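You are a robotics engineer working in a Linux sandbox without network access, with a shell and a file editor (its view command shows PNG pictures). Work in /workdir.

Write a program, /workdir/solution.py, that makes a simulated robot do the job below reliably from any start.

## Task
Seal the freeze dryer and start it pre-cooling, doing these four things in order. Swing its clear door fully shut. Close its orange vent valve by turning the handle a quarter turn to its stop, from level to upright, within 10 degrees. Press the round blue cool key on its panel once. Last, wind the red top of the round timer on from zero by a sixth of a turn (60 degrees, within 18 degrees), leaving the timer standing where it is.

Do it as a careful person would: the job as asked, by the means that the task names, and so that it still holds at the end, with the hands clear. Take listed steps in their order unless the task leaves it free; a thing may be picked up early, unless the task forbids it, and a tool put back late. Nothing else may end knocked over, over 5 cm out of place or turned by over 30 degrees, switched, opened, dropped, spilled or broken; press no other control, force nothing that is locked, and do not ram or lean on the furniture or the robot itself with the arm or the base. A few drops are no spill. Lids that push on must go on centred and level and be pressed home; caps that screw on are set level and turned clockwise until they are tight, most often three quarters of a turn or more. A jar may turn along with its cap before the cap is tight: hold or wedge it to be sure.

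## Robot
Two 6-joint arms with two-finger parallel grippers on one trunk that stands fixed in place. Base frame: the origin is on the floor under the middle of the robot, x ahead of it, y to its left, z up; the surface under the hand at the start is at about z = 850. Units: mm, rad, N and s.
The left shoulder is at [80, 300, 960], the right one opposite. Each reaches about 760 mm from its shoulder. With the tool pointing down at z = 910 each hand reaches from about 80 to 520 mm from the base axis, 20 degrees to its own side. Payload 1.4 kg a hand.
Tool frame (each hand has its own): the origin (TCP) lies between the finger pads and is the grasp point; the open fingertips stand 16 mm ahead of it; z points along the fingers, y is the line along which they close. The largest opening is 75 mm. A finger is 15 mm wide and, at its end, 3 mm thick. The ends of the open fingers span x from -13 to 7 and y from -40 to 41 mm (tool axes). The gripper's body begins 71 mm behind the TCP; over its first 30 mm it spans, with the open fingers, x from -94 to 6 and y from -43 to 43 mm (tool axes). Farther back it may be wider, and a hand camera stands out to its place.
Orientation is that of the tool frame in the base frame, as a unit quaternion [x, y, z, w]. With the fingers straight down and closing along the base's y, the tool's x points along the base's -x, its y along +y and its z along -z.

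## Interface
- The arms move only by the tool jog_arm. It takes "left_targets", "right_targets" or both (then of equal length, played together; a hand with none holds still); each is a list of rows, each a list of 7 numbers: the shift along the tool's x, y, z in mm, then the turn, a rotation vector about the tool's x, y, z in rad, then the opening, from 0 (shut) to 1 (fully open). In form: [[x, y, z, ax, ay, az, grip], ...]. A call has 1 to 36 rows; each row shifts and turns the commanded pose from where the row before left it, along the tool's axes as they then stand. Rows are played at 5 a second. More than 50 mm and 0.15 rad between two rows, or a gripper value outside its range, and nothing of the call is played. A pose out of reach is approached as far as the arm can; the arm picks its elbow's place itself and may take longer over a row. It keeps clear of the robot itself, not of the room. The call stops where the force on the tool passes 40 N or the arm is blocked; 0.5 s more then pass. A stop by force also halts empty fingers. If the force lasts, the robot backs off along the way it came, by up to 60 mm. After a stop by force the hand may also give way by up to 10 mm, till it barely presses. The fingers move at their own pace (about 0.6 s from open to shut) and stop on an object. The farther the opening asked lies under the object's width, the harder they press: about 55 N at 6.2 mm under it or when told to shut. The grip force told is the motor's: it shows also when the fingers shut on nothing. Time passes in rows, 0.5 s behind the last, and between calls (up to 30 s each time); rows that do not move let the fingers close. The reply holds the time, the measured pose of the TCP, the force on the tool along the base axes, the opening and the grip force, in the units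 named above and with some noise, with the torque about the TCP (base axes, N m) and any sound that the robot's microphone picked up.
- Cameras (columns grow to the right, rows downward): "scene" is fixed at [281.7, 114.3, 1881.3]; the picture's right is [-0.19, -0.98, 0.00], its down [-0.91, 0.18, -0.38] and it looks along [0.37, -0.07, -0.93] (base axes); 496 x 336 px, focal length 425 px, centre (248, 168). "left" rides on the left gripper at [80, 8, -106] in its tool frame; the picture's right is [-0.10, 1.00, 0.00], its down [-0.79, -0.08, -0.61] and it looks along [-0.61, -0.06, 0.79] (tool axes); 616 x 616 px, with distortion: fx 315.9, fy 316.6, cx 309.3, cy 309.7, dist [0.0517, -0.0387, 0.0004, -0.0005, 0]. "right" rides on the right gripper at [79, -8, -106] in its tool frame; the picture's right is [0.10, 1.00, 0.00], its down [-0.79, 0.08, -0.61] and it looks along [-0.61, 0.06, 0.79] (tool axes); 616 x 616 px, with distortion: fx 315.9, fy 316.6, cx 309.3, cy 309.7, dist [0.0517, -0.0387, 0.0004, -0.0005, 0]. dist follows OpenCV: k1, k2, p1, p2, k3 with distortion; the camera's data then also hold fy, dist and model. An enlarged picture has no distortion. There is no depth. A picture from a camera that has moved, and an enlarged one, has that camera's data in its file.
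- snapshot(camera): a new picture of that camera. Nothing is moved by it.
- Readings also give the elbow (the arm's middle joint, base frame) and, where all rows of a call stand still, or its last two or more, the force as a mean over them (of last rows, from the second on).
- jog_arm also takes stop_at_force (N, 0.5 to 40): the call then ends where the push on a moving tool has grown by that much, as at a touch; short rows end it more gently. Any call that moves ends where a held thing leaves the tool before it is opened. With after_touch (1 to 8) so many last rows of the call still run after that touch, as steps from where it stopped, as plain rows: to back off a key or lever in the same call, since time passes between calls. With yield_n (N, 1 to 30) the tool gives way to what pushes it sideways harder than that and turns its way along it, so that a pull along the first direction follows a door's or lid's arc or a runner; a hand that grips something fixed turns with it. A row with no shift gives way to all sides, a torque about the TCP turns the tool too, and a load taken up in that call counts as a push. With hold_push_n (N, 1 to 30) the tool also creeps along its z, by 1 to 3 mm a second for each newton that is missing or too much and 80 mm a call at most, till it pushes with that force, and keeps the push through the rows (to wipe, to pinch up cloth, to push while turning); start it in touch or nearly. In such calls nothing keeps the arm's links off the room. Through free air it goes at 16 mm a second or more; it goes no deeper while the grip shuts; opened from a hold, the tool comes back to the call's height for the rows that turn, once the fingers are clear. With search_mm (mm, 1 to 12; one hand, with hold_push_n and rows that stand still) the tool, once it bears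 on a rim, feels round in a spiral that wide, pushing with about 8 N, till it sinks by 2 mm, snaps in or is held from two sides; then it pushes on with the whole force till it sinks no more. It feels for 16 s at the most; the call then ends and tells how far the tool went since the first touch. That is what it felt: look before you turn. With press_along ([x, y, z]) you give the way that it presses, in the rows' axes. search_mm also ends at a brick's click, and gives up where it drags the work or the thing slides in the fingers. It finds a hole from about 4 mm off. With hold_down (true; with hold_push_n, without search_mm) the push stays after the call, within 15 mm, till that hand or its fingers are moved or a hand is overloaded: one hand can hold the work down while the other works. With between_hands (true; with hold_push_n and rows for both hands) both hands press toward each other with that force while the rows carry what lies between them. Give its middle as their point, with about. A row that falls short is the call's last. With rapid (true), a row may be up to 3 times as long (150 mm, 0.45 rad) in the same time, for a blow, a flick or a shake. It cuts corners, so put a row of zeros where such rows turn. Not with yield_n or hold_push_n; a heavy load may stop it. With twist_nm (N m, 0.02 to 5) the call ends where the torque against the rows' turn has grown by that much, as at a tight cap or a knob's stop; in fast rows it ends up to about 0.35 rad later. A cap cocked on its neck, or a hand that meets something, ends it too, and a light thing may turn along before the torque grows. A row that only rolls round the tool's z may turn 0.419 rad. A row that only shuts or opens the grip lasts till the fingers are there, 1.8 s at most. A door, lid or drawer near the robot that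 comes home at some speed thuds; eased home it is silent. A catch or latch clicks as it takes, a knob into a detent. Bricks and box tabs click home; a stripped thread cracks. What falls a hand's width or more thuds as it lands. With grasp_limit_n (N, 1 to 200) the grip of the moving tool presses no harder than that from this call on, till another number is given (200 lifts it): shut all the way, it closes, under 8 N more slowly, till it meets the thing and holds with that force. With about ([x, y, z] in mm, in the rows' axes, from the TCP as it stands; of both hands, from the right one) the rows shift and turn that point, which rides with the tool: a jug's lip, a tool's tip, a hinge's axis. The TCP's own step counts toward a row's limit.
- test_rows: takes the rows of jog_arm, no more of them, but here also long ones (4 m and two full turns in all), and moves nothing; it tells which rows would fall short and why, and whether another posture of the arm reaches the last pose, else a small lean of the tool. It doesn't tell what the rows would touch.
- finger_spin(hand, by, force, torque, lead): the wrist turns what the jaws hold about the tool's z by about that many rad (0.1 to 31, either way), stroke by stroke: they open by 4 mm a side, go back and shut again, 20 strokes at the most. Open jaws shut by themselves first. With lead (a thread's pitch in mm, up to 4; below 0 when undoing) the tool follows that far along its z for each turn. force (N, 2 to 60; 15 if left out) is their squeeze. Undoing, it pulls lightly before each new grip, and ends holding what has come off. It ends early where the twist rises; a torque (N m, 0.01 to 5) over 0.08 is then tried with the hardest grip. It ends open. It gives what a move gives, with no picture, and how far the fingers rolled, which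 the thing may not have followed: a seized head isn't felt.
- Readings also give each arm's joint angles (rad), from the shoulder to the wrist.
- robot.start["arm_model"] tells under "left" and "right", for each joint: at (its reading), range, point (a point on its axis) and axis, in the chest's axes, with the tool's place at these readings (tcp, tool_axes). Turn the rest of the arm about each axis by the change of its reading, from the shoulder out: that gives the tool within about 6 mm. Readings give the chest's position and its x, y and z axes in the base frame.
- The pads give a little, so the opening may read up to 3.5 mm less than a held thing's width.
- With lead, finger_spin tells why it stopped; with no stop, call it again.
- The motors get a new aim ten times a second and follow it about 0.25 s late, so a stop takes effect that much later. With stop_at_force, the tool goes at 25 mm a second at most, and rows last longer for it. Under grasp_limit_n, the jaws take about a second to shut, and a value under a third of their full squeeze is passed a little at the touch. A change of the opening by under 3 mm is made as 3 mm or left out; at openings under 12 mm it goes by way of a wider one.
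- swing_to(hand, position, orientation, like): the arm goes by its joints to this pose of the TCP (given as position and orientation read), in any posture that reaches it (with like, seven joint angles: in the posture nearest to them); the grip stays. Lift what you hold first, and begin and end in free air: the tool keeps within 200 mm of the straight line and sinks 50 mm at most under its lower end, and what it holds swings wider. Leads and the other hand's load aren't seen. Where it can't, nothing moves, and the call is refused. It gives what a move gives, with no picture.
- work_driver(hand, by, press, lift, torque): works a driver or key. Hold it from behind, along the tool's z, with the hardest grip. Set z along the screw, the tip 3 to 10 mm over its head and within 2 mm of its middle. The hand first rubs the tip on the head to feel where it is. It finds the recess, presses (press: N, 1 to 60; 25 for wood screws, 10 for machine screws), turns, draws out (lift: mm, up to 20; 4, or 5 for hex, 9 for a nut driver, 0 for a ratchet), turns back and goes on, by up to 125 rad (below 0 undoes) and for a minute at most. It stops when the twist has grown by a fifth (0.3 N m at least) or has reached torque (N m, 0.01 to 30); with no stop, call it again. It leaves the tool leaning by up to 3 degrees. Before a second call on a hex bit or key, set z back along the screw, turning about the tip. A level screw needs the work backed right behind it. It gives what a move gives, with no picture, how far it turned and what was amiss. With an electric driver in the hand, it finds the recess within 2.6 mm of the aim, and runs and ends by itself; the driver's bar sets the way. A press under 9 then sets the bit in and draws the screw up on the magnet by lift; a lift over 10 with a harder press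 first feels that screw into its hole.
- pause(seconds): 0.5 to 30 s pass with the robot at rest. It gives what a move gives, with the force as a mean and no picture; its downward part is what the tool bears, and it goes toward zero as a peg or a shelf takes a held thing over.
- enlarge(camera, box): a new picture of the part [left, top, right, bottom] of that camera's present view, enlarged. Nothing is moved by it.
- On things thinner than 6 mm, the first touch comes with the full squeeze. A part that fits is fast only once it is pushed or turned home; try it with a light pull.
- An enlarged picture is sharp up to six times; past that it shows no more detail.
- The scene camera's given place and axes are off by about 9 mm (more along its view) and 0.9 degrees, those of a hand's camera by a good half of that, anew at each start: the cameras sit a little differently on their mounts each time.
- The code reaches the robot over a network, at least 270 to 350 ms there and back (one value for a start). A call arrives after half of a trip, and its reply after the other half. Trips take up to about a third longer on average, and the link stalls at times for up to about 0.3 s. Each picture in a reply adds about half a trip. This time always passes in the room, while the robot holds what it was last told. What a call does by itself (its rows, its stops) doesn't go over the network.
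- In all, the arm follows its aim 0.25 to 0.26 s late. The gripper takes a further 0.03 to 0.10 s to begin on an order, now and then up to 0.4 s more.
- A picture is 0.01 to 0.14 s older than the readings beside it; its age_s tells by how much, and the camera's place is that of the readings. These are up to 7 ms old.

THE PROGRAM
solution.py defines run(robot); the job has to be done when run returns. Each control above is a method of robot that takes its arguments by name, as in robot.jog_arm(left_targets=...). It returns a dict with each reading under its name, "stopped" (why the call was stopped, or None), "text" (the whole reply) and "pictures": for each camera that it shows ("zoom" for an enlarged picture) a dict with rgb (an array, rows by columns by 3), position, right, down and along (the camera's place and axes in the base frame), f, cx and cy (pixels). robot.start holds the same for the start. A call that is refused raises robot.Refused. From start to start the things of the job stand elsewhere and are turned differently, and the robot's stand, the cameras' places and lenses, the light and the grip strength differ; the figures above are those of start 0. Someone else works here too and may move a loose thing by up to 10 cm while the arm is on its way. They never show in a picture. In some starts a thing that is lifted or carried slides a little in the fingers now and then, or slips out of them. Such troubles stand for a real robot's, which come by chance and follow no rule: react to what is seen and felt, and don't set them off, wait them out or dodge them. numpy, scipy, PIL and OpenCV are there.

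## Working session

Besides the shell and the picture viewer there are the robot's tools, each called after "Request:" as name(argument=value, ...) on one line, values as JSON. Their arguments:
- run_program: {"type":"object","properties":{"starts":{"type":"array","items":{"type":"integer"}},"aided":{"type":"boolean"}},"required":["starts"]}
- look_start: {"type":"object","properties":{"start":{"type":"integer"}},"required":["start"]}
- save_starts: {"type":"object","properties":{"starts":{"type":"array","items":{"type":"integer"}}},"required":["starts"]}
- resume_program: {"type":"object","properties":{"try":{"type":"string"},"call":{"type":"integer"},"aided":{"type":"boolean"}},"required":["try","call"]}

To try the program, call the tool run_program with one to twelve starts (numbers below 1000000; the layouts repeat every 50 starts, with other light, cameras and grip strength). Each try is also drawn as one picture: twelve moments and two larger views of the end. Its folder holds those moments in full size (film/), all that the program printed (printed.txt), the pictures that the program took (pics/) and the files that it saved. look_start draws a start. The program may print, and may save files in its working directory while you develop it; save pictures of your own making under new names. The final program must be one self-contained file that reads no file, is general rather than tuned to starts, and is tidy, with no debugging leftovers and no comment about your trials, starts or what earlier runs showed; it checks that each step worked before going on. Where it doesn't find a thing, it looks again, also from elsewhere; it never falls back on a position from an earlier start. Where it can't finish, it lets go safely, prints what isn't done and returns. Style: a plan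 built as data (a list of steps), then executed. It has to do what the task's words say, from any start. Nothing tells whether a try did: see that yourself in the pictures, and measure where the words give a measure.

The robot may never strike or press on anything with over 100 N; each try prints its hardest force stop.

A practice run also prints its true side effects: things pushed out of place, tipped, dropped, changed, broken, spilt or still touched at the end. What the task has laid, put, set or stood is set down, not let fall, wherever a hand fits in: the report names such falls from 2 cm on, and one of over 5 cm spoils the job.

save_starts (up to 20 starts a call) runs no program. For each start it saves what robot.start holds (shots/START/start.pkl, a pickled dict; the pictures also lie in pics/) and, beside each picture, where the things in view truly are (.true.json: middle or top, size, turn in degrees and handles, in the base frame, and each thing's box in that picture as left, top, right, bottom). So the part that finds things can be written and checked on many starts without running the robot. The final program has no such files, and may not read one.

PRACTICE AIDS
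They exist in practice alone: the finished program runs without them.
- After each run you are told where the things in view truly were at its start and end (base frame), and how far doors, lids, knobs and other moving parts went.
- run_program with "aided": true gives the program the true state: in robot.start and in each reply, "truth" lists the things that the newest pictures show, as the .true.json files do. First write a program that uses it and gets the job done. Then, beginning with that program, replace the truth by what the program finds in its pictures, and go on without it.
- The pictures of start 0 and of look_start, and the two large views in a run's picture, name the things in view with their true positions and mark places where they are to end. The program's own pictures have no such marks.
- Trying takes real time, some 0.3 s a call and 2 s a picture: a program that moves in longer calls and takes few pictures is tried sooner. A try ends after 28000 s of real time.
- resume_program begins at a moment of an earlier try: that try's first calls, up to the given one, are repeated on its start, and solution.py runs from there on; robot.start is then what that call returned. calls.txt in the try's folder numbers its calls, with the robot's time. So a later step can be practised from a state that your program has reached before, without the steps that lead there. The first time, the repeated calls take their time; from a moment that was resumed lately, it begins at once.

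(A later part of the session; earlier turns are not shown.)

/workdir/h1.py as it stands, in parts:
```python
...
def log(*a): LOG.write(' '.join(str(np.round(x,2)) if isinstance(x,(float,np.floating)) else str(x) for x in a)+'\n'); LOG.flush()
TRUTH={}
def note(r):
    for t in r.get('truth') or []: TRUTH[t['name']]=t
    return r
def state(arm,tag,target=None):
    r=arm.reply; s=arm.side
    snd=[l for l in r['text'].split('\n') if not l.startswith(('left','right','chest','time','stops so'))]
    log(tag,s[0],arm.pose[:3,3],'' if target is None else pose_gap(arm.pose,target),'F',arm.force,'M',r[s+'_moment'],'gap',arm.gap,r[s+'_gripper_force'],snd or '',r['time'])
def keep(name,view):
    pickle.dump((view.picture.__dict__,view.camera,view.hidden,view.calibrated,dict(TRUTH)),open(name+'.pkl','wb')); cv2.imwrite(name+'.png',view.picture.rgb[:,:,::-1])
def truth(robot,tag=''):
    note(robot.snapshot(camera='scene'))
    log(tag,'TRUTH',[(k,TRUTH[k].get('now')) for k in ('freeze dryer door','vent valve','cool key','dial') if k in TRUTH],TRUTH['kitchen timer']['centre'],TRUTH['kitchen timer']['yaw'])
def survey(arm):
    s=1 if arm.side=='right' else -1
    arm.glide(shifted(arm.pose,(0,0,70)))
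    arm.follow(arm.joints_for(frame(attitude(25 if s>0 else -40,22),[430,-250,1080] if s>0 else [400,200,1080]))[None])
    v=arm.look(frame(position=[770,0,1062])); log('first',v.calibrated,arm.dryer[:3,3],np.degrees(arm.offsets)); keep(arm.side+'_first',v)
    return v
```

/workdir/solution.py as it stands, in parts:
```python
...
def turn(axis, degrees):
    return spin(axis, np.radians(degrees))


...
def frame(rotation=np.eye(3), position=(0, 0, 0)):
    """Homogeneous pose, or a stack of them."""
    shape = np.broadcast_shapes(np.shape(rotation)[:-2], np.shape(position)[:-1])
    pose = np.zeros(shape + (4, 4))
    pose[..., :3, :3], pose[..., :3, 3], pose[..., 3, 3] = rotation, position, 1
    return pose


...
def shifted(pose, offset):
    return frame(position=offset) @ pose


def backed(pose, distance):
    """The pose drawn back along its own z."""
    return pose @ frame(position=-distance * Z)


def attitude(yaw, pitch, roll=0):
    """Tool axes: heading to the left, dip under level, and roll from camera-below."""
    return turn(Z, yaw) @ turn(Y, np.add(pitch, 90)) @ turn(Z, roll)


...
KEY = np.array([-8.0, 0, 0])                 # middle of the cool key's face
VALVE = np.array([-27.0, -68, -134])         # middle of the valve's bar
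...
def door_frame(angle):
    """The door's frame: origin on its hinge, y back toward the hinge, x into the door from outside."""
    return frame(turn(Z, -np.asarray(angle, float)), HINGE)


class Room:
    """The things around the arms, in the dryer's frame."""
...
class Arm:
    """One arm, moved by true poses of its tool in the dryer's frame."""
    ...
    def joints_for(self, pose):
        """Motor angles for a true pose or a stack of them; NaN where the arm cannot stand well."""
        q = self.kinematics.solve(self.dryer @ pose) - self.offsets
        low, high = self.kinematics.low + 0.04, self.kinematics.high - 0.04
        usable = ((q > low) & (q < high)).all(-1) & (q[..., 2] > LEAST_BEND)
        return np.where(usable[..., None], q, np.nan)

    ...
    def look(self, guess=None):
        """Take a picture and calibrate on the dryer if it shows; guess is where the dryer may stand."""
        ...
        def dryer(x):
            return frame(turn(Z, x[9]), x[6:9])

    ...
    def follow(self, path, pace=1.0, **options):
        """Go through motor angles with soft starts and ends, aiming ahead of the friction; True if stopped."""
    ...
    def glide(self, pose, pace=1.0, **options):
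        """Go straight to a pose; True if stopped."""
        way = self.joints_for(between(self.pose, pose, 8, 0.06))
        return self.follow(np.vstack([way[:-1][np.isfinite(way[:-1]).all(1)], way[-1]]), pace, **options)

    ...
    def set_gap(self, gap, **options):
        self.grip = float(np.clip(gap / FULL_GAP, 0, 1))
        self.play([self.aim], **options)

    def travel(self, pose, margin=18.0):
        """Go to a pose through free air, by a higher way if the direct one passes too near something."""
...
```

```bash
cd /workdir && cat src/c_hand_shape.py src/d_dryer.py
```

```text
# ---------------------------------------------------------------- the hand's shape (tool frame)

FULL_GAP = 75.0
TIP_AHEAD = 16.0
TIP_CORNERS = np.array([[5.3, -38.7, TIP_AHEAD], [5.3, 39.7, TIP_AHEAD]])    # of the open fingers, camera side
FINGER_SECTIONS = np.array([[16, -7, 3], [-10, -31, 9], [-32, -51, 18], [-48, -82, 24], [-64, -95, 24]])
FINGER_EDGE = 6.5       # sections above: z, least x, thickness; this is the greatest x of all of them


def box_corners(low, high):
    return np.array(list(product(*zip(low, high))), float)


def finger_section(z, gap):
    """The corners of both fingers' sections at one z."""
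    back, thick = (np.interp(-z, -FINGER_SECTIONS[:, 0], FINGER_SECTIONS[:, k]) for k in (1, 2))
    corners = box_corners((back, gap / 2), (FINGER_EDGE, gap / 2 + thick))
    return [np.c_[corners * (1, side), np.full(4, z)] for side in (-1, 1)]


def hand_mask(picture, mount, gap):
    """Pixels that the hand covers in its own camera's picture."""
    parts = [box_corners((-95, -48, -85), (7, 48, -65)), box_corners((-70, -30, -130), (-12, 30, -85))]
    for near, far in zip(FINGER_SECTIONS[:, 0], FINGER_SECTIONS[1:, 0]):
        parts += [np.vstack(pair) for pair in zip(finger_section(near, gap), finger_section(far, gap))]
    mask = np.zeros(picture.light.shape, np.uint8)
    for part in parts:
        pixels = np.clip(picture.project(part, mount), -9000, 9000).astype(np.int32)
        cv2.fillConvexPoly(mask, cv2.convexHull(pixels), 1)
    return cv2.dilate(mask, np.ones((11, 11), np.uint8))


def find_fingertip(picture, mount, side):
    """Pixel of an open finger's foremost corner, or None."""
    corner = TIP_CORNERS[(side + 1) // 2]
    pixel = picture.project(corner, mount)
    outline = picture.project(corner + [[-12, -1.5 * side, 0], [0, -1.5 * side, 0], [0, 1.5 * side, 0],
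                                        [0, 7 * side, -22]], mount) - pixel
    inside = outline[[0, 3]].mean(0)
    points, normals = [], []
    for a, b in zip(outline, outline[1:]):
        normal = unit((b - a)[::-1] * (1, -1))
        points += list(np.linspace(a, b, 8))
        normals += [normal * np.sign(normal @ (a - inside))] * 8
    tries = pixel + np.array(list(product(range(-40, 41), repeat=2)))[:, None] + points
    rise = np.nan_to_num(sample(picture.light, tries + 1.5 * np.array(normals))
                         - sample(picture.light, tries - 1.5 * np.array(normals)))
    score = (np.sign(rise) * np.sqrt(np.abs(rise))).mean(1)
    if score.max() < 0.25:
        return None
    pixel = tries[np.argmax(score), 0] - points[0]
    grid = pixel + np.stack(np.meshgrid(np.arange(-8, 8, 0.25), np.arange(-10, 8, 0.25)), -1)
    patch = sample(picture.light, grid)
    dark = blobs(patch < (np.percentile(patch[-16:], 15) + np.median(patch[:24])) / 2, 100)
    if not dark:
        return None
    top = dark[0][dark[0][:, 1] <= dark[0][:, 1].min() + 6]
    return grid[0, 0] + 0.25 * np.array([top[:, 0].mean(), top[:, 1].min()])


def true_mount(picture, mount):
    """The camera's pose on the tool, corrected by where it sees the open fingertips; or None."""
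    pixels = [find_fingertip(picture, mount, side) for side in (-1, 1)]
    if any(pixel is None for pixel in pixels):
        return None

    def moved(x):
        return mount @ frame(exp_rot(x[3:]), x[:3])

    def misfit(x):
        return np.r_[(picture.project(TIP_CORNERS, moved(x)) - pixels).ravel() / 0.5, x[:3] / (3, 3, 6), x[3:] / 0.01]

    fit = least_squares(misfit, np.zeros(6), x_scale=(1, 1, 1, 0.01, 0.01, 0.01))
    return moved(fit.x) if fit.cost < 18 else None


# ---------------------------------------------------------------- the dryer
# Its frame: origin on the cabinet's face behind the cool key, x inward, y to the left, z up.

TABLE = -212.0
TABLE_HEIGHT = 850.0
KEY = np.array([-8.0, 0, 0])                 # middle of the cool key's face
VALVE = np.array([-27.0, -68, -134])         # middle of the valve's bar
HINGE = np.array([-14.0, 314, -32])

Outline = namedtuple("Outline", "points normals fine")


def face_outline():
    """Points on the edges of the dryer's face, their normals toward the lighter side, and which are fine detail."""
    points, normals, fine = [], [], []

    def rectangle(x, right, left, bottom, top, detail, step):
        corners = np.array([[x, right, bottom], [x, left, bottom], [x, left, top], [x, right, top]])
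        for a, b, normal in zip(corners, np.roll(corners, -1, 0), (-Z, Y, Z, -Y)):
            for point in np.linspace(a, b, int(np.linalg.norm(b - a) / step) + 2)[1:-1]:
                points.append(point), normals.append(normal), fine.append(detail)

    rectangle(-2.0, -105.8, 38.0, -101.9, 113.0, False, 6)         # panel
    rectangle(-4.3, -93.5, 25.9, 28.0, 49.5, True, 7)              # displays
    rectangle(-4.3, -93.5, 25.9, 55.1, 76.6, True, 7)
    rectangle(-2.6, -1.4, 26.8, -164.5, -120.8, False, 6)          # the power switch's bezel
    rectangle(-1.7, 61.1, 307.8, -150.0, 84.9, False, 16)          # the door's gasket
    for y, angle in product((0, -62), range(0, 360, 24)):          # keys
        outward = turn(X, angle) @ Y
        points.append(KEY + y * Y + 11 * outward), normals.append(-outward), fine.append(False)
    return Outline(np.array(points), np.array(normals), np.array(fine))


FACE = face_outline()
Sighting = namedtuple("Sighting", "camera weight hits share")


def nudged(pose, x):
    """The pose shifted by x[:3] and turned in place by x[3:] / 200 rad."""
    return frame(exp_rot(x[3:] / 200) @ pose[:3, :3], pose[:3, 3] + x[:3])


def pose_gap(a, b):
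    """The x for which nudged(b, x) is a."""
    return np.concatenate([a[..., :3, 3] - b[..., :3, 3],
                           200 * log_rot(a[..., :3, :3] @ np.swapaxes(b[..., :3, :3], -1, -2))], -1)


def image_normals(picture, pose, points, normals, tangents):
    """Pixels of edge points and the edges' normals in the picture."""
    pixels = picture.project(points, pose)
    across = unit((picture.project(points + tangents, pose) - pixels)[:, ::-1] * (1, -1) + 1e-9)
    side = np.sign(((picture.project(points + normals, pose) - pixels) * across).sum(1))
    return pixels, across * side[:, None]


def fit_face(picture, hidden, guess, reaches):
    """The camera's pose in the dryer's frame, from a guess, by laying the outline on the picture's edges."""
    pose = guess
    for reach in reaches:
        pixels, normals = image_normals(picture, pose, FACE.points, FACE.normals, np.cross(FACE.normals, X))
        shown = (sample(hidden.astype(np.float32), pixels) == 0) & (~FACE.fine | (reach <= 4))
        edges, found = seek_edges(picture.light, pixels, normals, reach, 0.07)
        use = shown & found
        if use.sum() < 30:
            return None

        def misfit(x):
            miss = ((picture.project(FACE.points[use], nudged(pose, x)) - edges[use]) * normals[use]).sum(1)
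            return np.r_[miss, pose_gap(nudged(pose, x), guess) * reach / 150]

        fit = least_squares(misfit, np.zeros(6), loss="cauchy", f_scale=reach / 5, max_nfev=12)
        pose = nudged(pose, fit.x)
    hits = int((np.abs(fit.fun[:-6]) < 0.7).sum())
    spread = np.linalg.inv(fit.jac.T @ fit.jac) * 1.0 + np.diag([0.8, 0.8, 0.8, 0.5, 0.5, 0.5]) ** 2
    return Sighting(pose, np.linalg.cholesky(np.linalg.inv(spread)).T, hits, hits / shown.sum())


def face_guesses(picture, guess):
    """Camera poses that lay the cool key on a blue spot, and the valve on an orange one."""
    blues = [blob.mean(0) for blob in blobs(picture.colour("blue") > 0.33, 8)]
    oranges = [blob.mean(0) for blob in blobs(picture.colour("orange") > 0.45, 20)]
    pairs = [([KEY, VALVE], pair) for pair in product(blues, oranges)] + [([KEY], [blue]) for blue in blues]
    guesses = []
    for points, pixels in pairs:
        def misfit(x):
            return np.r_[(picture.project(points, nudged(guess, x)) - pixels).ravel(), x[:3] / 60, x[3:] / 15]

        fit = least_squares(misfit, np.zeros(6), max_nfev=20)
        guesses.append((fit.cost - 3 * len(points), nudged(guess, fit.x)))
    return [pose for cost, pose in sorted(guesses, key=lambda item: item[0])[:4] if cost < 30]


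def sight_dryer(picture, hidden, guess, sure):
    """The best fit of the dryer's face, or None; sure says that the guess is already close."""
    def good(sighting):
        return sighting is not None and sighting.hits >= 70 and sighting.share >= 0.5

    if sure:
        sighting = fit_face(picture, hidden, guess, (10, 6, 4, 2.5, 2))
        if good(sighting):
            return sighting
    fits = [fit_face(picture, hidden, pose, (20, 14, 9, 6, 4, 2.5, 2)) for pose in face_guesses(picture, guess)]
    return max(filter(good, fits), key=lambda sighting: sighting.hits, default=None)
```

```bash
cd /workdir && cat src/e_room.py src/f_arm.py h1.py e6.py dev.py mont.py
```

```text
# ---------------------------------------------------------------- what the arms must keep clear of

BAR_HALF = np.array([10.0, 22, 6])           # the valve's bar, level
DOOR_WIDTH = 268.0
DOOR_HALF_THICKNESS = 8.0
TIMER_RADIUS = 31.0
TIMER_SEAM = TABLE + 34.5                    # where its foot ends and its top begins
TIMER_TOP = TABLE + 62


def hand_balls(gap):
    """Centres and radii of balls that outline the hand."""
    balls = []
    for z in (16, 8, 0, -10, -21, -32, -48, -64):
        for corners in finger_section(z, gap):
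            balls += [[*point, 0] for point in np.linspace(corners[:2], corners[2:], 4).reshape(-1, 3)]
    balls += [[x, y, -80, 10] for x in np.linspace(-85, -3, 4) for y in np.linspace(-38, 38, 4)]
    balls += [[-42, 0, z, 31] for z in (-110, -135, -160, -185)]
    balls += [[x, 0, -114, 10] for x in (0, 17, 34, 51, 68)]
    balls += [[85, y, -114, 16] for y in (-8, 8)]
    return np.array(balls, float)


def box_distance(points, low, high):
    excess = np.maximum(np.subtract(low, points), np.subtract(points, high))
    return np.linalg.norm(np.maximum(excess, 0), axis=-1) + np.minimum(excess.max(-1), 0)


def rod_distance(across, along, radius, low, high):
    """Distance to a cylinder, from the offsets across its axis and the place along it."""
    return box_distance(np.stack([np.linalg.norm(across, axis=-1), along], -1), (-radius, low), (radius, high))


def door_frame(angle):
    """The door's frame: origin on its hinge, y back toward the hinge, x into the door from outside."""
    return frame(turn(Z, -np.asarray(angle, float)), HINGE)


class Room:
    """The things around the arms, in the dryer's frame."""

    def __init__(self):
        self.door_angles = [0, 15, 30, 45, 60]      # where the door may be
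        self.timer = None                           # its middle on the table, once seen

    def distance(self, points, ignore=()):
        """Distance from each point to the nearest thing that is not ignored."""
        gaps = [points[..., 2] - TABLE, box_distance(points, (-4, -118, TABLE), (500, 335, 128)),
                box_distance(points, (-16, -3, -166), (0, 28, -119)),
                box_distance(points, (-8, -73, -11), (0, -51, 11)),
                box_distance(points, (60, -600, TABLE), (500, -118, 60))]
        if "valve" not in ignore:
            gaps.append(rod_distance(points[..., 1:] - VALVE[1:], points[..., 0], 23, VALVE[0] - BAR_HALF[0], 0))
        for angle in self.door_angles:
            local = place(inverse(door_frame(angle)), points)
            gaps.append(box_distance(local, (-52, -253, -62), (0, -237, 62)))
            if "door" not in ignore:
                gaps.append(box_distance(local, (-DOOR_HALF_THICKNESS, -DOOR_WIDTH, -122), (8, 8, 122)))
        if self.timer is not None:
            top = TIMER_SEAM if "timer top" in ignore else TIMER_TOP
            gaps.append(rod_distance(points[..., :2] - self.timer[:2], points[..., 2], TIMER_RADIUS, TABLE, top))
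        return np.min(gaps, 0)


# ---------------------------------------------------------------- an arm

LAG_FORWARD = np.array([-4, -8.5, -7, -6.5, -5, -6]) / 1000     # rad by which friction holds a joint behind its aim
LAG_BACKWARD = np.array([4, 17, 6.5, 9, 6, 6.5]) / 1000
LAG_TRAVEL = np.array([12, 3, 6, 12, 12, 15]) / 1000            # rad of travel over which that lag builds up
ROW_RAD = np.array([0.05, 0.045, 0.06, 0.08, 0.08, 0.11])       # a joint's greatest step in a row
ROW_MM = 26.0
LEAST_BEND = 0.42       # rad: a straighter elbow swings and sticks
MOST_ROWS = 36


class Arm:
    """One arm, moved by true poses of its tool in the dryer's frame."""

    def __init__(self, robot, side, room):
        self.robot, self.side, self.room = robot, side, room
        self.kinematics = Kinematics(robot.start, side)
        self.reply = robot.start
        self.aim = self.read_pose()
        self.grip = min(1.0, self.gap / FULL_GAP)
        picture = Picture(robot.start["pictures"][side])
        self.read_mount = inverse(self.kinematics.tool) @ picture.read
        self.mount = true_mount(picture, self.read_mount)
        self.offsets = np.zeros(6)
        self.dryer = np.eye(4)      # the base frame stands in until the dryer is seen
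        self.sightings = []

    # readings

    @property
    def gap(self):
        return self.reply[self.side + "_finger_gap"]

    @property
    def force(self):
        """The force on the tool, along the dryer's axes."""
        return np.array(self.reply[self.side + "_ft_force"]) @ self.dryer[:3, :3]

    def read_pose(self):
        rotation = Rotation.from_quat(self.reply[self.side + "_orientation"]).as_matrix()
        return frame(rotation, self.reply[self.side + "_position"])

    def motor_joints(self, read_pose):
        q = self.kinematics.solve(read_pose)
        return q if np.isfinite(q).all() else np.array(self.reply[self.side + "_joint angles"])[Kinematics.JOINTS]

    @property
    def joints(self):
        return self.motor_joints(self.read_pose())

    @property
    def pose(self):
        return self.pose_at(self.joints)

    # calibration

    def pose_at(self, q):
        return inverse(self.dryer) @ self.kinematics.forward(q + self.offsets)

    def joints_for(self, pose):
        """Motor angles for a true pose or a stack of them; NaN where the arm cannot stand well."""
        q = self.kinematics.solve(self.dryer @ pose) - self.offsets
        low, high = self.kinematics.low + 0.04, self.kinematics.high - 0.04
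        usable = ((q > low) & (q < high)).all(-1) & (q[..., 2] > LEAST_BEND)
        return np.where(usable[..., None], q, np.nan)

    def snapshot(self):
        """A picture taken at rest, the camera's expected pose and the pixels that the hand hides."""
        self.reply = self.robot.pause(seconds=1.0)
        picture = Picture(self.robot.snapshot(camera=self.side)["pictures"][self.side])
        return picture, self.camera_pose(picture), hand_mask(picture, self.mount, self.gap)

    def camera_pose(self, picture):
        return self.pose_at(self.motor_joints(picture.read @ inverse(self.read_mount))) @ self.mount

    def look(self, guess=None):
        """Take a picture and calibrate on the dryer if it shows; guess is where the dryer may stand."""
        picture, camera, hidden = self.snapshot()
        if guess is not None:
            camera = inverse(guess) @ self.dryer @ camera
        sighting = sight_dryer(picture, hidden, camera, guess is None)
        if sighting:
            self.sightings.append((self.motor_joints(picture.read @ inverse(self.read_mount)), sighting))
            self.calibrate()
            camera = sighting.camera
        return View(picture, camera, hidden, sighting is not None)

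    def calibrate(self):
        """Fit the joints' offsets and the dryer's place to all sightings, trusting the newest most."""
        joints = np.array([q for q, _ in self.sightings])
        cameras = np.array([sighting.camera for _, sighting in self.sightings])
        weights = np.array([sighting.weight for _, sighting in self.sightings])
        weights[:-1] *= 0.6

        def dryer(x):
            return frame(turn(Z, x[9]), x[6:9])

        def misfit(x):
            expected = inverse(dryer(x)) @ self.kinematics.forward(joints + np.radians(x[:6])) @ self.mount
            start = self.kinematics.forward(self.kinematics.at + np.radians(x[:6])) - self.kinematics.tool
            return np.r_[np.einsum("nij,nj->ni", weights, pose_gap(expected, cameras)).ravel(),
                         x[:6] / 5, start[:3, 3] / 6, (x[8] + TABLE - TABLE_HEIGHT) / 3]

        seen = self.kinematics.forward(joints[-1] + self.offsets) @ self.mount @ inverse(cameras[-1])
        begin = np.r_[np.degrees(self.offsets), seen[:3, 3], np.degrees(np.arctan2(seen[1, 0], seen[0, 0]))]
        x = least_squares(misfit, least_squares(misfit, begin).x, loss="soft_l1", f_scale=2).x
        self.offsets, self.dryer = np.radians(x[:6]), dryer(x)

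    # clearance

    def clearance(self, q, gap, ignore=()):
        """Least distance from hand and forearm to the room, for each set of motor angles; -inf for NaN."""
        usable = np.isfinite(q).all(-1)
        result = np.full(usable.shape, -np.inf)
        links = [inverse(self.dryer) @ link for link in self.kinematics.links(q[usable] + self.offsets)]
        elbow, pitch, yaw = self.kinematics.points[2:5]
        parts = [(links[5] @ self.kinematics.tool, hand_balls(gap)),
                 (links[3], np.array([[*(yaw + 2 * unit(yaw - self.kinematics.wrist) * 10), 44], [*pitch, 40]])),
                 (links[2], np.c_[np.linspace(elbow, pitch, 6), np.full(6, 50)])]
        least = [(self.room.distance(np.einsum("nij,kj->nki", pose[:, :3, :3], balls[:, :3]) + pose[:, None, :3, 3],
                                     ignore) - balls[:, 3]).min(-1) for pose, balls in parts]
        result[usable] = np.min(least, 0)
        return result

    # motion

    def play(self, poses, **options):
        """Send motor poses as the rows of one call; True if it was stopped."""
        rows = []
        for pose in poses:
            step = inverse(self.aim) @ pose
            rows.append([*map(float, step[:3, 3]), *map(float, log_rot(step[:3, :3])), float(self.grip)])
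            self.aim = pose
        self.reply = self.robot.jog_arm(**{self.side + "_targets": rows}, **options)
        if self.reply["stopped"] or np.linalg.norm(pose_gap(self.read_pose(), self.aim)) > 45:
            self.aim = self.read_pose()
        return bool(self.reply["stopped"])

    def follow(self, path, pace=1.0, **options):
        """Go through motor angles with soft starts and ends, aiming ahead of the friction; True if stopped."""
        if not np.isfinite(path).all():
            raise Unfinished("a pose is out of the arm's reach")
        here = self.joints
        path = np.vstack([here, path])
        lag = np.clip(here - self.motor_joints(self.aim), -0.04, 0.04)
        places = self.kinematics.forward(path)[:, :3, 3]
        rows = np.maximum((np.abs(np.diff(path, axis=0)) / ROW_RAD).max(1),
                          np.linalg.norm(np.diff(places, axis=0), axis=1) / ROW_MM) / pace
        clock = np.r_[0, np.cumsum(rows + 1e-6)]
        calls = int(np.ceil(clock[-1] / (MOST_ROWS - 9)))
        for begin, end in zip(np.linspace(0, clock[-1], calls + 1), np.linspace(0, clock[-1], calls + 1)[1:]):
            ramp = int(np.clip(2 + (end - begin) / 2, 2, 8))
            ticks = np.arange(int(np.ceil(end - begin)) + ramp) + 0.5
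            speed = np.sin(np.pi / 2 * np.minimum(np.minimum(ticks, ticks[::-1]) / ramp, 1)) ** 2
            aims = []
            for time in begin + (end - begin) * np.cumsum(speed) / speed.sum():
                q = np.array([np.interp(time, clock, column) for column in path.T])
                full = np.where(q > here, LAG_FORWARD, LAG_BACKWARD)
                lag = full + (lag - full) * np.exp(-np.abs(q - here) / LAG_TRAVEL)
                aims.append(q - lag)
                here = q
            if self.play(self.kinematics.forward(np.array(aims)), **options):
                return True
        return False

    def glide(self, pose, pace=1.0, **options):
        """Go straight to a pose; True if stopped."""
        way = self.joints_for(between(self.pose, pose, 8, 0.06))
        return self.follow(np.vstack([way[:-1][np.isfinite(way[:-1]).all(1)], way[-1]]), pace, **options)

    def trim(self, pose, tolerance=1.5):
        """Creep onto a nearby pose; returns the distance left."""
        for _ in range(5):
            miss = np.linalg.norm(self.pose[:3, 3] - pose[:3, 3])
            if miss < tolerance or self.glide(pose, 0.4):
                break
        return np.linalg.norm(self.pose[:3, 3] - pose[:3, 3])

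    def set_gap(self, gap, **options):
        self.grip = float(np.clip(gap / FULL_GAP, 0, 1))
        self.play([self.aim], **options)

    def travel(self, pose, margin=18.0):
        """Go to a pose through free air, by a higher way if the direct one passes too near something."""
        start, goal = self.joints, self.joints_for(pose)
        if not np.isfinite(goal).all():
            raise Unfinished("a pose is out of the arm's reach")

        def detours(q):
            poses = [shifted(self.pose_at(q), (-back, 0, up))
                     for back, up in ((20, 50), (70, 30), (0, 100), (70, 100), (150, 80), (60, 170))]
            return [[]] + [[via] for via in self.joints_for(np.array(poses)) if np.isfinite(via).all()]

        ends = self.clearance(np.array([start, goal]), self.gap)
        best = None
        for first, last in sorted(product(detours(start), detours(goal)), key=lambda pair: sum(map(len, pair))):
            stops = [start, *first, *last, goal]
            way = np.vstack([np.linspace(a, b, int(np.abs(b - a).max() / 0.03) + 2) for a, b in zip(stops, stops[1:])])
            places = self.pose_at(way)[:, :3, 3]
            wanted = np.minimum(margin, np.min([end + 0.2 * np.linalg.norm(places - at, axis=1) - 2
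                                                for end, at in zip(ends, places[[0, -1]])], 0))
            spare = (self.clearance(way, self.gap) - wanted).min()
            if best is None or spare > best[0]:
                best = spare, way
            if spare >= 0:
                break
        if best[0] < -margin / 2:
            raise Unfinished("there is no free way for the " + self.side + " arm")
        if self.follow(best[1][1:]):
            raise Unfinished("the " + self.side + " arm met something: " + self.reply["stopped"])


View = namedtuple("View", "picture camera hidden calibrated")
import pickle
np.set_printoptions(precision=1, suppress=True, linewidth=200)
LOG=open('log.txt','w')
def log(*a): LOG.write(' '.join(str(np.round(x,2)) if isinstance(x,(float,np.floating)) else str(x) for x in a)+'\n'); LOG.flush()
TRUTH={}
def note(r):
    for t in r.get('truth') or []: TRUTH[t['name']]=t
    return r
def state(arm,tag,target=None):
    r=arm.reply; s=arm.side
    snd=[l for l in r['text'].split('\n') if not l.startswith(('left','right','chest','time','stops so'))]
    log(tag,s[0],arm.pose[:3,3],'' if target is None else pose_gap(arm.pose,target),'F',arm.force,'M',r[s+'_moment'],'gap',arm.gap,r[s+'_gripper_force'],snd or '',r['time'])
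def keep(name,view):
    pickle.dump((view.picture.__dict__,view.camera,view.hidden,view.calibrated,dict(TRUTH)),open(name+'.pkl','wb')); cv2.imwrite(name+'.png',view.picture.rgb[:,:,::-1])
def truth(robot,tag=''):
    note(robot.snapshot(camera='scene'))
    log(tag,'TRUTH',[(k,TRUTH[k].get('now')) for k in ('freeze dryer door','vent valve','cool key','dial') if k in TRUTH],TRUTH['kitchen timer']['centre'],TRUTH['kitchen timer']['yaw'])
def survey(arm):
    s=1 if arm.side=='right' else -1
    arm.glide(shifted(arm.pose,(0,0,70)))
    arm.follow(arm.joints_for(frame(attitude(25 if s>0 else -40,22),[430,-250,1080] if s>0 else [400,200,1080]))[None])
    v=arm.look(frame(position=[770,0,1062])); log('first',v.calibrated,arm.dryer[:3,3],np.degrees(arm.offsets)); keep(arm.side+'_first',v)
    return v
def run(robot):
    note(robot.start); room=Room(); R=Arm(robot,'right',room); L=Arm(robot,'left',room)
    D=np.array(TRUTH['vent valve']['pivot'])-[-14,-68,-134]; room.timer=np.array(TRUTH['kitchen timer']['centre'])-D; room.door_angles=[40]
    survey(R)
    for P in (frame(attitude(15,25),[-170,-110,-20]),frame(attitude(15,15,80),[-150,-110,-40])):
        R.travel(P); state(R,'view',P); v=R.look(); log(v.calibrated,R.dryer[:3,3],np.degrees(R.offsets))
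    R.travel(frame(attitude(40,22),[-260,-150,0])); keep('door_open',R.look())
    survey(L); L.set_gap(0)
    def push(a): return door_frame(a)@frame(turn(Z,a*0.5)@attitude(0,5),[-8-16,-165,20])
    L.travel(push(52)); state(L,'pre',push(52))
    for a0,a1 in ((52,30),(30,10),(10,4),(4,2),(2,0),(0,-2),(-2,-4),(-4,-6)):
        st=L.follow(L.joints_for(np.array([push(a) for a in np.linspace(a0,a1,6)[1:]])),0.4); state(L,'push%d'%a1,push(a1)); truth(robot)
        if st or L.force[0]<-28: break
    keep('left_at_door',L.look())
    L.glide(shifted(L.pose,(-80,0,0))); truth(robot,'released')
    keep('door_shut',R.look()); keep('left_back',L.look())
    L.travel(frame(attitude(0,30),[-330,330,0]))
    R.travel(frame(attitude(15,25),[-170,-110,-20])); keep('door_shut2',R.look())
import glob,pickle,time,json,sys,os
for _f in sorted(glob.glob('/workdir/src/[a-y]_*.py')): exec(compile(open(_f).read(),_f,'exec'))
np.set_printoptions(precision=2,suppress=True,linewidth=200)
def load(f): return pickle.load(open(f,'rb'))
def loadpic(f):
    p=json.load(open(f[:-4]+'.json')); p['rgb']=cv2.imread(f)[:,:,::-1].copy(); return p
def tile(ims,cols,f='v/a.png',w=None):
    if w: ims=[cv2.resize(i,(w,int(i.shape[0]*w/i.shape[1])),interpolation=cv2.INTER_AREA) for i in ims]
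    H=max(i.shape[0] for i in ims);W=max(i.shape[1] for i in ims); rows=(len(ims)+cols-1)//cols
    o=np.zeros((H*rows,W*cols,3),np.uint8)
    for k,i in enumerate(ims): o[k//cols*H:k//cols*H+i.shape[0],k%cols*W:k%cols*W+i.shape[1]]=i
    cv2.imwrite(f,o[:,:,::-1])
def dots(im,uv,col=(255,0,255),r=1,k=1):
    for u in np.reshape(uv,(-1,2)):
        if np.abs(u).max()<3000: cv2.circle(im,tuple(int(a) for a in ((u+.5)*k-.5).round()),r,col,-1)
import sys
from PIL import Image, ImageDraw
out=sys.argv[1]; cols=int(sys.argv[2]); w=int(sys.argv[3]); fs=sys.argv[4:]
ims=[Image.open(f).convert('RGB') for f in fs]
ims=[i.resize((w,int(i.height*w/i.width)),Image.LANCZOS) for i in ims]
h=max(i.height for i in ims); rows=(len(ims)+cols-1)//cols
W=Image.new('RGB',(w*cols,h*rows))
for k,i in enumerate(ims):
    ImageDraw.Draw(i).text((3,3),'/'.join(fs[k].split('/')[-3:]).replace('pics/',''),fill=(255,255,0))
    W.paste(i,((k%cols)*w,(k//cols)*h))
W.save(out)
```

View /workdir/start0/pics/000_scene.png

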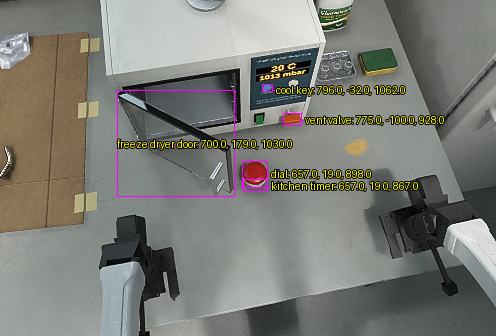

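```bash
cd /workdir && ls runs runs/009_start12 runs/009_start12/* shots/12 shots/12/pics && cat runs/009_start12/log.txt && cat shots/12/pics/*scene.true.json | python3 -m json.tool --compact | cut -c1-4000
```

```text
runs/009_start12/calls.txt
runs/009_start12/door_open.pkl
runs/009_start12/door_open.png
runs/009_start12/film.png
runs/009_start12/left_first.pkl
runs/009_start12/left_first.png
runs/009_start12/log.txt
runs/009_start12/printed.txt
runs/009_start12/right_first.pkl
runs/009_start12/right_first.png
runs/009_start12/solution.py

runs:
002_start1
003_start0
004_start0
005_start0
006_start0
006_start3
007_start0
008_start0
008_start12
009_start12

runs/009_start12:
calls.txt
door_open.pkl
door_open.png
film
film.png
left_first.pkl
left_first.png
log.txt
pics
printed.txt
right_first.pkl
right_first.png
solution.py

runs/009_start12/film:
00_0s.png
01_8s.png
02_25s.png
03_33s.png
04_44s.png
05_59s.png
06_65s.png
07_70s.png
08_73s.png
09_75s.png
10_83s.png
11_83s.png

runs/009_start12/pics:
000_left.json
000_left.png
000_right.json
000_right.png
000_scene.json
000_scene.png
005_right.json
005_right.png
009_right.json
009_right.png
013_right.json
013_right.png
017_right.json
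017_right.png
022_left.json
022_left.png
027_scene.json
027_scene.png
030_scene.json
030_scene.png
032_scene.json
032_scene.png
034_scene.json
034_scene.png
036_scene.json
036_scene.png
038_scene.json
038_scene.png
040_scene.json
040_scene.png

shots/12:
pics
start.pkl

shots/12/pics:
000_left.json
000_left.png
000_left.true.json
000_right.json
000_right.png
000_right.true.json
000_scene.json
000_scene.png
000_scene.true.json
first True [ 804.9  -32.  1062.6] [-0.2 -0.2  0.7 -0.5 -0.2  1. ]
view r [-170.3 -110.   -18.2] [-0.3  0.   1.8 -0.3 -0.2  0.3] F [-5.  -1.7 -1.4] M [-0.04, 0.03, 0.07] gap 75.1 0.1  17.2
True [ 804.   -30.1 1062.3] [-0.2  0.5 -0.4  0.2 -0.4  0.4]
view r [-149.8 -109.4  -38.6] [ 0.2  0.6  1.4  0.8 -0.4  0.6] F [-1.   0.1  3.1] M [-0.02, 0.1, -0.02] gap 75.1 0.0  24.7
True [ 805.8  -31.2 1062.4] [-0.1  0.9 -1.3  1.  -0.2  0.4]
first True [ 800.8  -28.1 1062.1] [ 1.   0.1 -0.   0.1  1.4 -2.5]
pre l [-160.1  230.6  -10.8] [-1.3 -0.7  1.2  0.   0.5  0.2] F [-4.8  0.   0.5] M [0.05, 0.06, -0.03] gap 0.0 37.9  54.0
push30 l [-118.   183.6  -10.7] [-0.7  0.5  1.3 -0.7  0.5 -0.5] F [-6.1  2.  -0.6] M [0.0, -0.06, -0.01] gap 0.0 37.9  58.6
 TRUTH [('freeze dryer door', 31.3), ('vent valve', 90.0), ('cool key', -0.0), ('dial', 0.0)] [542.0, -46.0, 867.0] 58.0
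push10 l [-67.1 155.7  -9.4] [-0.9 -0.   2.6 -1.3 -0.7  1. ] F [-8.7  3.7 -1.4] M [0.04, -0.06, -0.02] gap 0.0 37.7  65.1
 TRUTH [('freeze dryer door', 9.4), ('vent valve', 90.0), ('cool key', -0.0), ('dial', 0.0)] [542.0, -46.0, 867.0] 58.0
push4 l [-50.1 151.8  -8.6] [-0.7  0.7  3.4  0.3 -1.4 -0.4] F [-7.8  3.1 -0.8] M [0.04, -0.05, -0.04] gap 0.0 37.9 ['heard: click'] 69.5
 TRUTH [('freeze dryer door', 0.0), ('vent valve', 90.0), ('cool key', -0.0), ('dial', 0.0)] [542.0, -46.0, 867.0] 58.0
push2 l [-44.2 149.5  -8.3] [-0.5 -0.5  3.7 -1.2  0.1  0.6] F [-14.6   5.1  -3.3] M [0.04, -0.12, -0.04] gap 0.0 38.4  72.3
 TRUTH [('freeze dryer door', 0.0), ('vent valve', 90.0), ('cool key', -0.0), ('dial', 0.0)] [542.0, -46.0, 867.0] 58.0
push0 l [-42.5 150.9  -9.3] [-4.5  1.9  2.7  2.1  4.7  3.1] F [-15.1   4.7  -1. ] M [-0.07, -0.13, -0.02] gap 0.0 38.1  75.0
 TRUTH [('freeze dryer door', -0.0), ('vent valve', 90.0), ('cool key', -0.0), ('dial', 0.0)] [542.0, -46.0, 867.0] 58.0
push-2 l [-41.7 151.6  -8.6] [-9.4  3.3  3.4  5.5 10.2  6.4] F [-8.2  0.9  3. ] M [0.01, 0.06, -0.07] gap 0.0 37.9  78.3
 TRUTH [('freeze dryer door', -0.0), ('vent valve', 90.0), ('cool key', -0.0), ('dial', 0.0)] [542.0, -46.0, 867.0] 58.0
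push-4 l [-40.7 151.6  -8.9] [-14.3   3.8   3.1   8.3  15.2   8.1] F [-16.6   1.6   3.9] M [-0.04, -0.18, -0.05] gap 0.0 38.5  82.7
 TRUTH [('freeze dryer door', -0.0), ('vent valve', 90.0), ('cool key', -0.0), ('dial', 0.0)] [542.0, -46.0, 867.0] 58.0
{"time_s":0.0,"things":[{"name":"freeze dryer door","centre":[700.0,179.0,1030.0],"handles":[[595.0,123.0,1030.0]],"moves":"turns","axis":[0.0,0.0,-1.0],"pivot":[786.0,282.0,1030.0],"now":40.0,"shut_open":[0.0,115.0],"box":[94,113,197,185]},{"name":"vent valve","centre":[775.0,-100.0,928.0],"handles":[[773.0,-100.0,928.0]],"moves":"turns","axis":[-1.0,0.0,0.0],"pivot":[786.0,-100.0,928.0],"now":90.0,"shut_open":[0.0,90.0],"box":[231,108,246,119]},{"name":"cool key","centre":[796.0,-32.0,1062.0],"handles":[[792.0,-32.0,1062.0]],"moves":"slides","axis":[1.0,0.0,0.0],"now":-0.0,"shut_open":[0.0,2.0],"box":[209,91,217,97]},{"name":"dial","centre":[542.0,-46.0,898.0],"moves":"turns","axis":[0.0,0.0,-1.0],"pivot":[542.0,-46.0,889.0],"now":0.0,"shut_open":[0.0,355.0],"box":[234,180,255,201]},{"name":"kitchen timer","centre":[542.0,-46.0,867.0],"size":[62.0,62.0,34.0],"yaw":58.0,"tilt":0,"foot_top_z":[850.0,884.0],"box":[234,194,254,204]},{"name":"left cupboard door","centre":[429.0,264.0,460.0],"handles":[[382.0,97.0,647.0]],"moves":"turns","axis":[0.0,0.0,-1.0],"pivot":[420.0,479.0,460.0],"now":0.0,"shut_open":[0.0,108.0]},{"name":"right cupboard door","centre":[429.0,-164.0,460.0],"handles":[[382.0,4.0,647.0]],"moves":"turns","axis":[0.0,0.0,1.0],"pivot":[420.0,-378.0,460.0],"now":0.0,"shut_open":[0.0,108.0]}]}
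```

```bash
cd /workdir && python3 mont.py v/a.png 3 616 runs/009_start12/right_first.png runs/009_start12/pics/009_right.png runs/009_start12/pics/013_right.png runs/009_start12/door_open.png runs/009_start12/left_first.png runs/009_start12/film/11_83s.png; cat runs/009_start12/calls.txt | cut -c1-150 | head -20
```

```text
1 2.2 s jog_arm
2 8.3 s jog_arm
3 10.1 s pause
4 10.4 s snapshot
5 17.2 s jog_arm
6 19.1 s pause
7 19.4 s snapshot
8 24.7 s jog_arm
9 26.6 s pause
10 26.9 s snapshot
11 32.6 s jog_arm
12 34.4 s pause
13 34.8 s snapshot
14 37.3 s jog_arm
15 43.5 s jog_arm
16 45.4 s pause
17 45.7 s snapshot
18 47.7 s jog_arm
19 54.0 s jog_arm
20 58.6 s jog_arm
```

View /workdir/v/a.png

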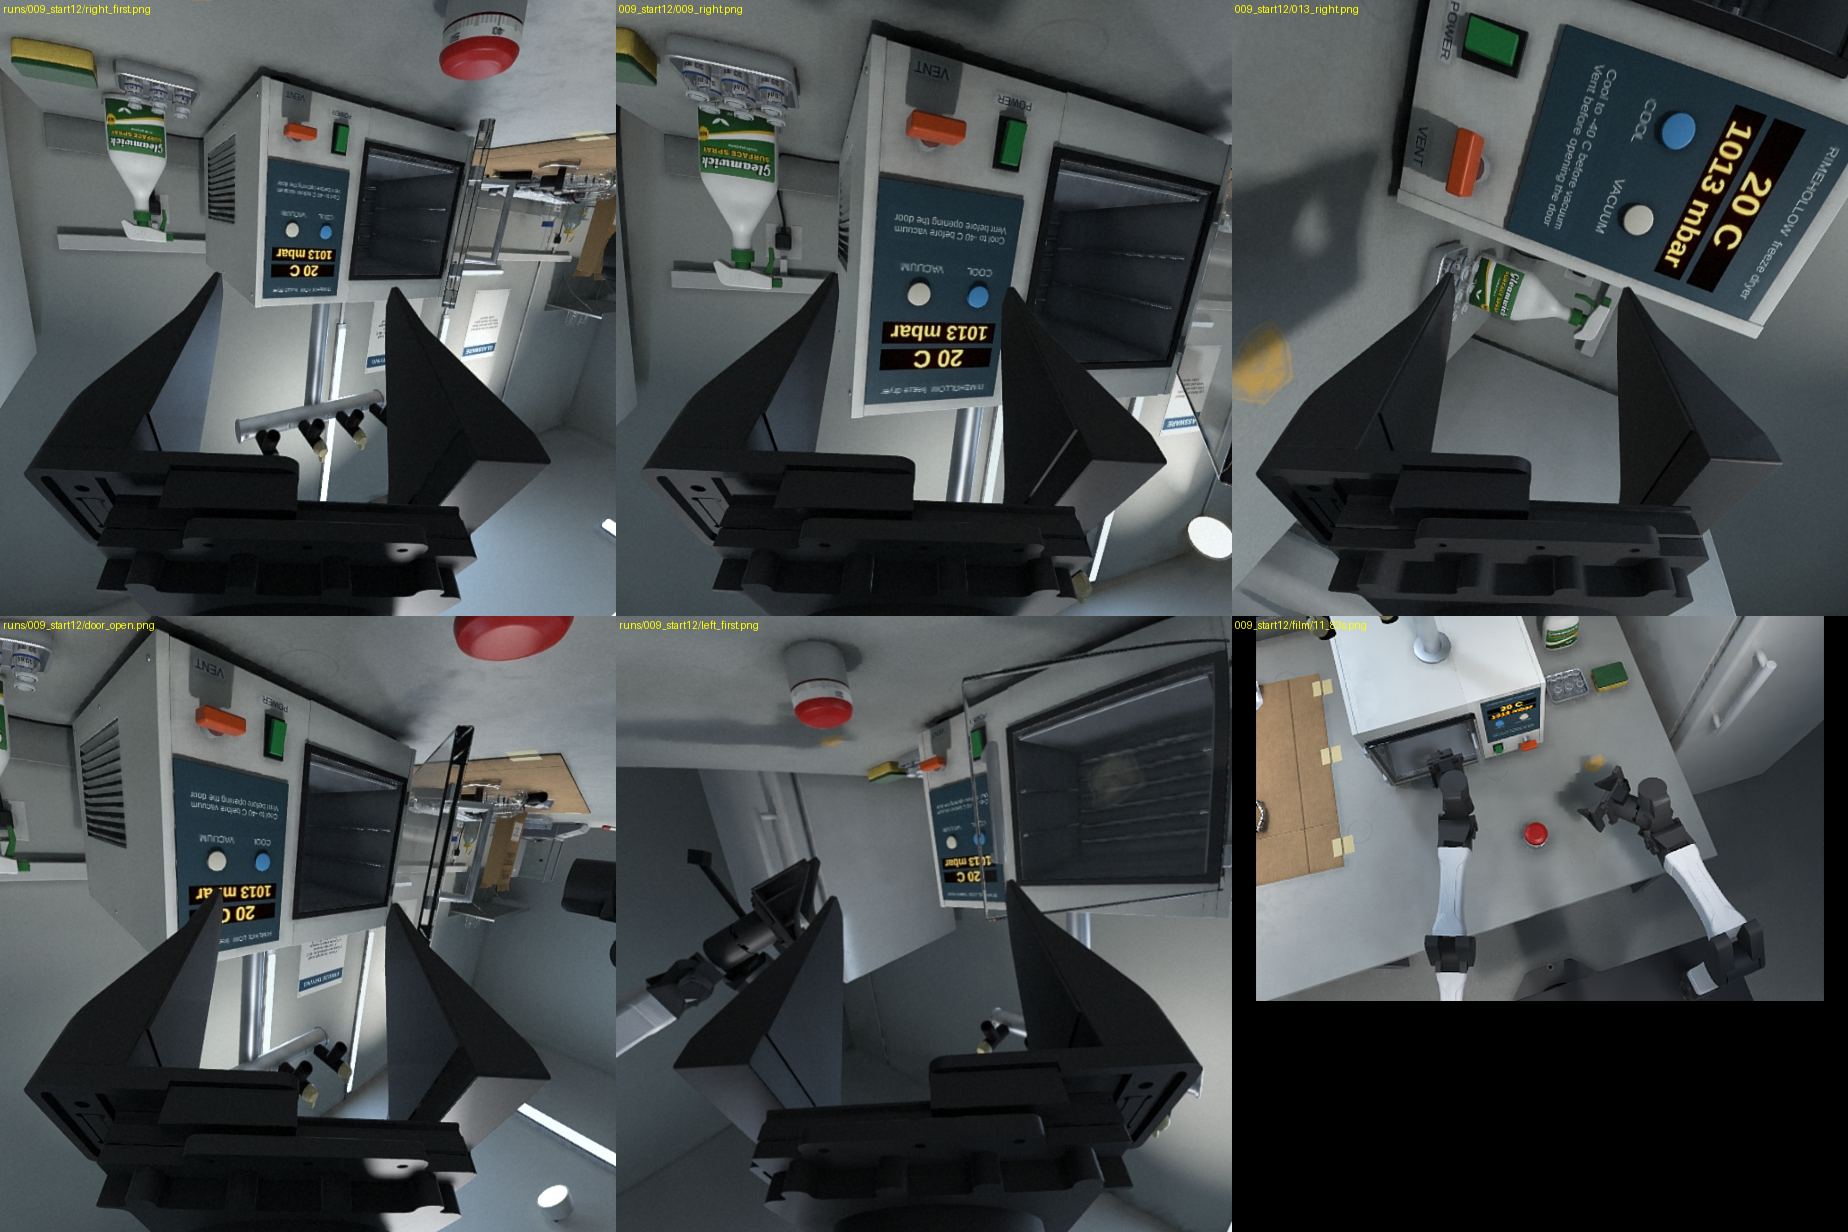

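```bash
cd /workdir && cat > e7.py <<'EOF'
def run(robot):
    note(robot.start); room=Room(); R=Arm(robot,'right',room); L=Arm(robot,'left',room)
    D=np.array(TRUTH['vent valve']['pivot'])-[-14,-68,-134]; room.timer=np.array(TRUTH['kitchen timer']['centre'])-D; room.door_angles=[40]
    survey(R)
    for P in (frame(attitude(15,25),[-170,-110,-20]),frame(attitude(15,15,80),[-150,-110,-40])):
        R.travel(P); state(R,'view',P); v=R.look(); log(v.calibrated,R.dryer[:3,3],np.degrees(R.offsets))
    R.travel(frame(attitude(40,22),[-260,-150,0])); keep('door_open',R.look())
    survey(L); L.set_gap(0)
    def push(a): return door_frame(a)@frame(turn(Z,a*0.5)@attitude(0,5),[-8-16,-165,20])
    L.travel(push(52)); state(L,'pre',push(52))
    for a0,a1 in ((52,12),(12,2)):
        st=L.follow(L.joints_for(np.array([push(a) for a in np.linspace(a0,a1,6)[1:]])),0.4); state(L,'push%d'%a1,push(a1))
    L.glide(shifted(L.pose,(-80,0,0))); truth(robot,'released'); room.door_angles=[0]
    keep('left_back',L.look())
    L.travel(frame(attitude(0,30),[-330,330,0]))
    keep('door_shut',R.look())
    # valve
    def vp(roll,back=0): return backed(frame(attitude(15,18,roll),VALVE+[-10,0,0]),back)
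    R.travel(vp(-90,70)); keep('valve0',R.look()); R.set_gap(36)
    R.glide(vp(-90,25),0.5); R.glide(vp(-90),0.4); state(R,'at valve',vp(-90)); keep('valve1',R.look())
    R.set_gap(0,grasp_limit_n=25); state(R,'grip',vp(-90))
    for r in (-75,-60,-45):
        R.glide(vp(r),0.5); state(R,'turn',vp(r)); truth(robot)
    R.set_gap(36); R.glide(vp(-45,70),0.5); truth(robot); keep('valve2',R.look())
    R.set_gap(70); R.travel(vp(45,70)); keep('valve3',R.look()); R.glide(vp(45),0.4); state(R,'at valve',vp(45))
    R.set_gap(0); state(R,'grip',vp(45)); truth(robot)
    for r in (60,75,90,97,104):
        R.glide(vp(r),0.5); state(R,'turn',vp(r)); truth(robot)
    R.glide(vp(90),0.5); R.set_gap(70); R.glide(vp(90,70),0.5); truth(robot); keep('valve4',R.look())
    # key
    def kp(back): return backed(frame(attitude(10,10),KEY),16+back)
    R.travel(kp(90)); keep('key0',R.look()); R.set_gap(0,grasp_limit_n=200); R.glide(kp(25),0.5); keep('key1',R.look())
    for b in (10,4,1,-1,-3,-5,-7):
        R.glide(kp(b),0.4); state(R,'key%d'%b,kp(b)); truth(robot)
    R.glide(kp(90),0.7); state(R,'off'); R.set_gap(75); truth(robot); keep('key2',R.look())
    robot.pause(seconds=10); keep('key3',R.look())
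EOF
cat src/[a-y]_*.py h1.py e7.py > solution.py
```

```text
(no output)
```

Request:
run_program(starts=[12], aided=true)

```text
start 12: the program crashed; ended at 193 s after 76 calls; force stops 0; side effects: none; picture: runs/010_start12/film.png
truly, at the start (base frame, mm): freeze dryer door middle [700.0, 179.0, 1030.0], turned to 40.0 degrees (shut 0.0, open 115.0); vent valve middle [775.0, -100.0, 928.0], turned to 90.0 degrees (shut 0.0, open 90.0); cool key middle [796.0, -32.0, 1062.0], slid to -0.0 (shut 0.0, open 2.0); dial middle [542.0, -46.0, 898.0], turned to 0.0 degrees (shut 0.0, open 355.0); kitchen timer middle [542.0, -46.0, 867.0], turned 58.0 degrees; left cupboard door middle [429.0, 264.0, 460.0], turned to 0.0 degrees (shut 0.0, open 108.0); right cupboard door middle [429.0, -164.0, 460.0], turned to 0.0 degrees (shut 0.0, open 108.0)
truly, at the end (base frame, mm): freeze dryer door middle [786.0, 148.0, 1030.0], turned to 0.0 degrees (shut 0.0, open 115.0); vent valve middle [775.0, -100.0, 928.0], turned to 8.1 degrees (shut 0.0, open 90.0); cool key middle [796.0, -32.0, 1062.0], slid to -0.0 (shut 0.0, open 2.0); dial middle [542.0, -46.0, 898.0], turned to 0.0 degrees (shut 0.0, open 355.0); vacuum key middle [796.0, -94.0, 1062.0], slid to -0.0 (shut 0.0, open 2.0); freeze dryer power switch middle [793.0, -20.0, 920.0], turned to -11.0 degrees (shut 11.0, open -11.0); kitchen timer middle [542.0, -46.0, 867.0], turned 58.0 degrees; empty glass vial middle [930.0, -236.0, 874.0], turned -90.0 degrees; empty glass vial middle [930.0, -270.0, 874.0], turned -90.0 degrees; empty glass vial middle [970.0, -236.0, 874.0], turned -90.0 degrees; empty vial tray middle [950.0, -270.0, 861.0], turned -90.0 degrees; empty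 glass vial middle [930.0, -304.0, 874.0], turned -90.0 degrees; empty glass vial middle [970.0, -270.0, 874.0], turned -90.0 degrees; empty glass vial middle [970.0, -304.0, 874.0], turned -90.0 degrees
truly, parts that move: freeze dryer door turns from 0 (shut) to 115 (open) degrees: 40 at the start, 0 to 40 on the way, 0 at the end; vent valve turns from 0 (shut) to 90 (open) degrees: 90 at the start, -0 to 90 on the way, 8.1 at the end; cool key slides from 0 (shut) to 2 (open) mm: -0 at the start, -0 to -0 on the way, -0 at the end; dial turns from 0 (shut) to 355 (open) degrees: 0 at the start, 0 to 0 on the way, 0 at the end; left cupboard door turns from 0 (shut) to 108 (open) degrees: 0 at the start, 0 to 0 on the way, 0 at the end; right cupboard door turns from 0 (shut) to 108 (open) degrees: 0 at the start, 0 to 0 on the way, 0 at the end; vacuum key slides from 0 (shut) to 2 (open) mm: -0 at the start, -0 to -0 on the way, -0 at the end; freeze dryer power switch turns from 11 (shut) to -11 (open) degrees: -11 at the start, -11 to -11 on the way, -11 at the end
Traceback (most recent call last):
  File "solution.py", line 734, in run
    R.travel(kp(90)); keep('key0',R.look()); R.set_gap(0,grasp_limit_n=200); R.glide(kp(25),0.5); keep('key1',R.look())
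                                                                             ~~~~~~~^^^^^^^^^^^^
  File "solution.py", line 635, in glide
    return self.follow(np.vstack([way[:-1][np.isfinite(way[:-1]).all(1)], way[-1]]), pace, **options)
           ~~~~~~~~~~~^^^^^^^^^^^^^^^^^^^^^^^^^^^^^^^^^^^^^^^^^^^^^^^^^^^^^^^^^^^^^^^^^^^^^^^^^^^^^^^
  File "solution.py", line 608, in follow
    raise Unfinished("a pose is out of the arm's reach")
<run_path>.Unfinished: a pose is out of the arm's reach
```

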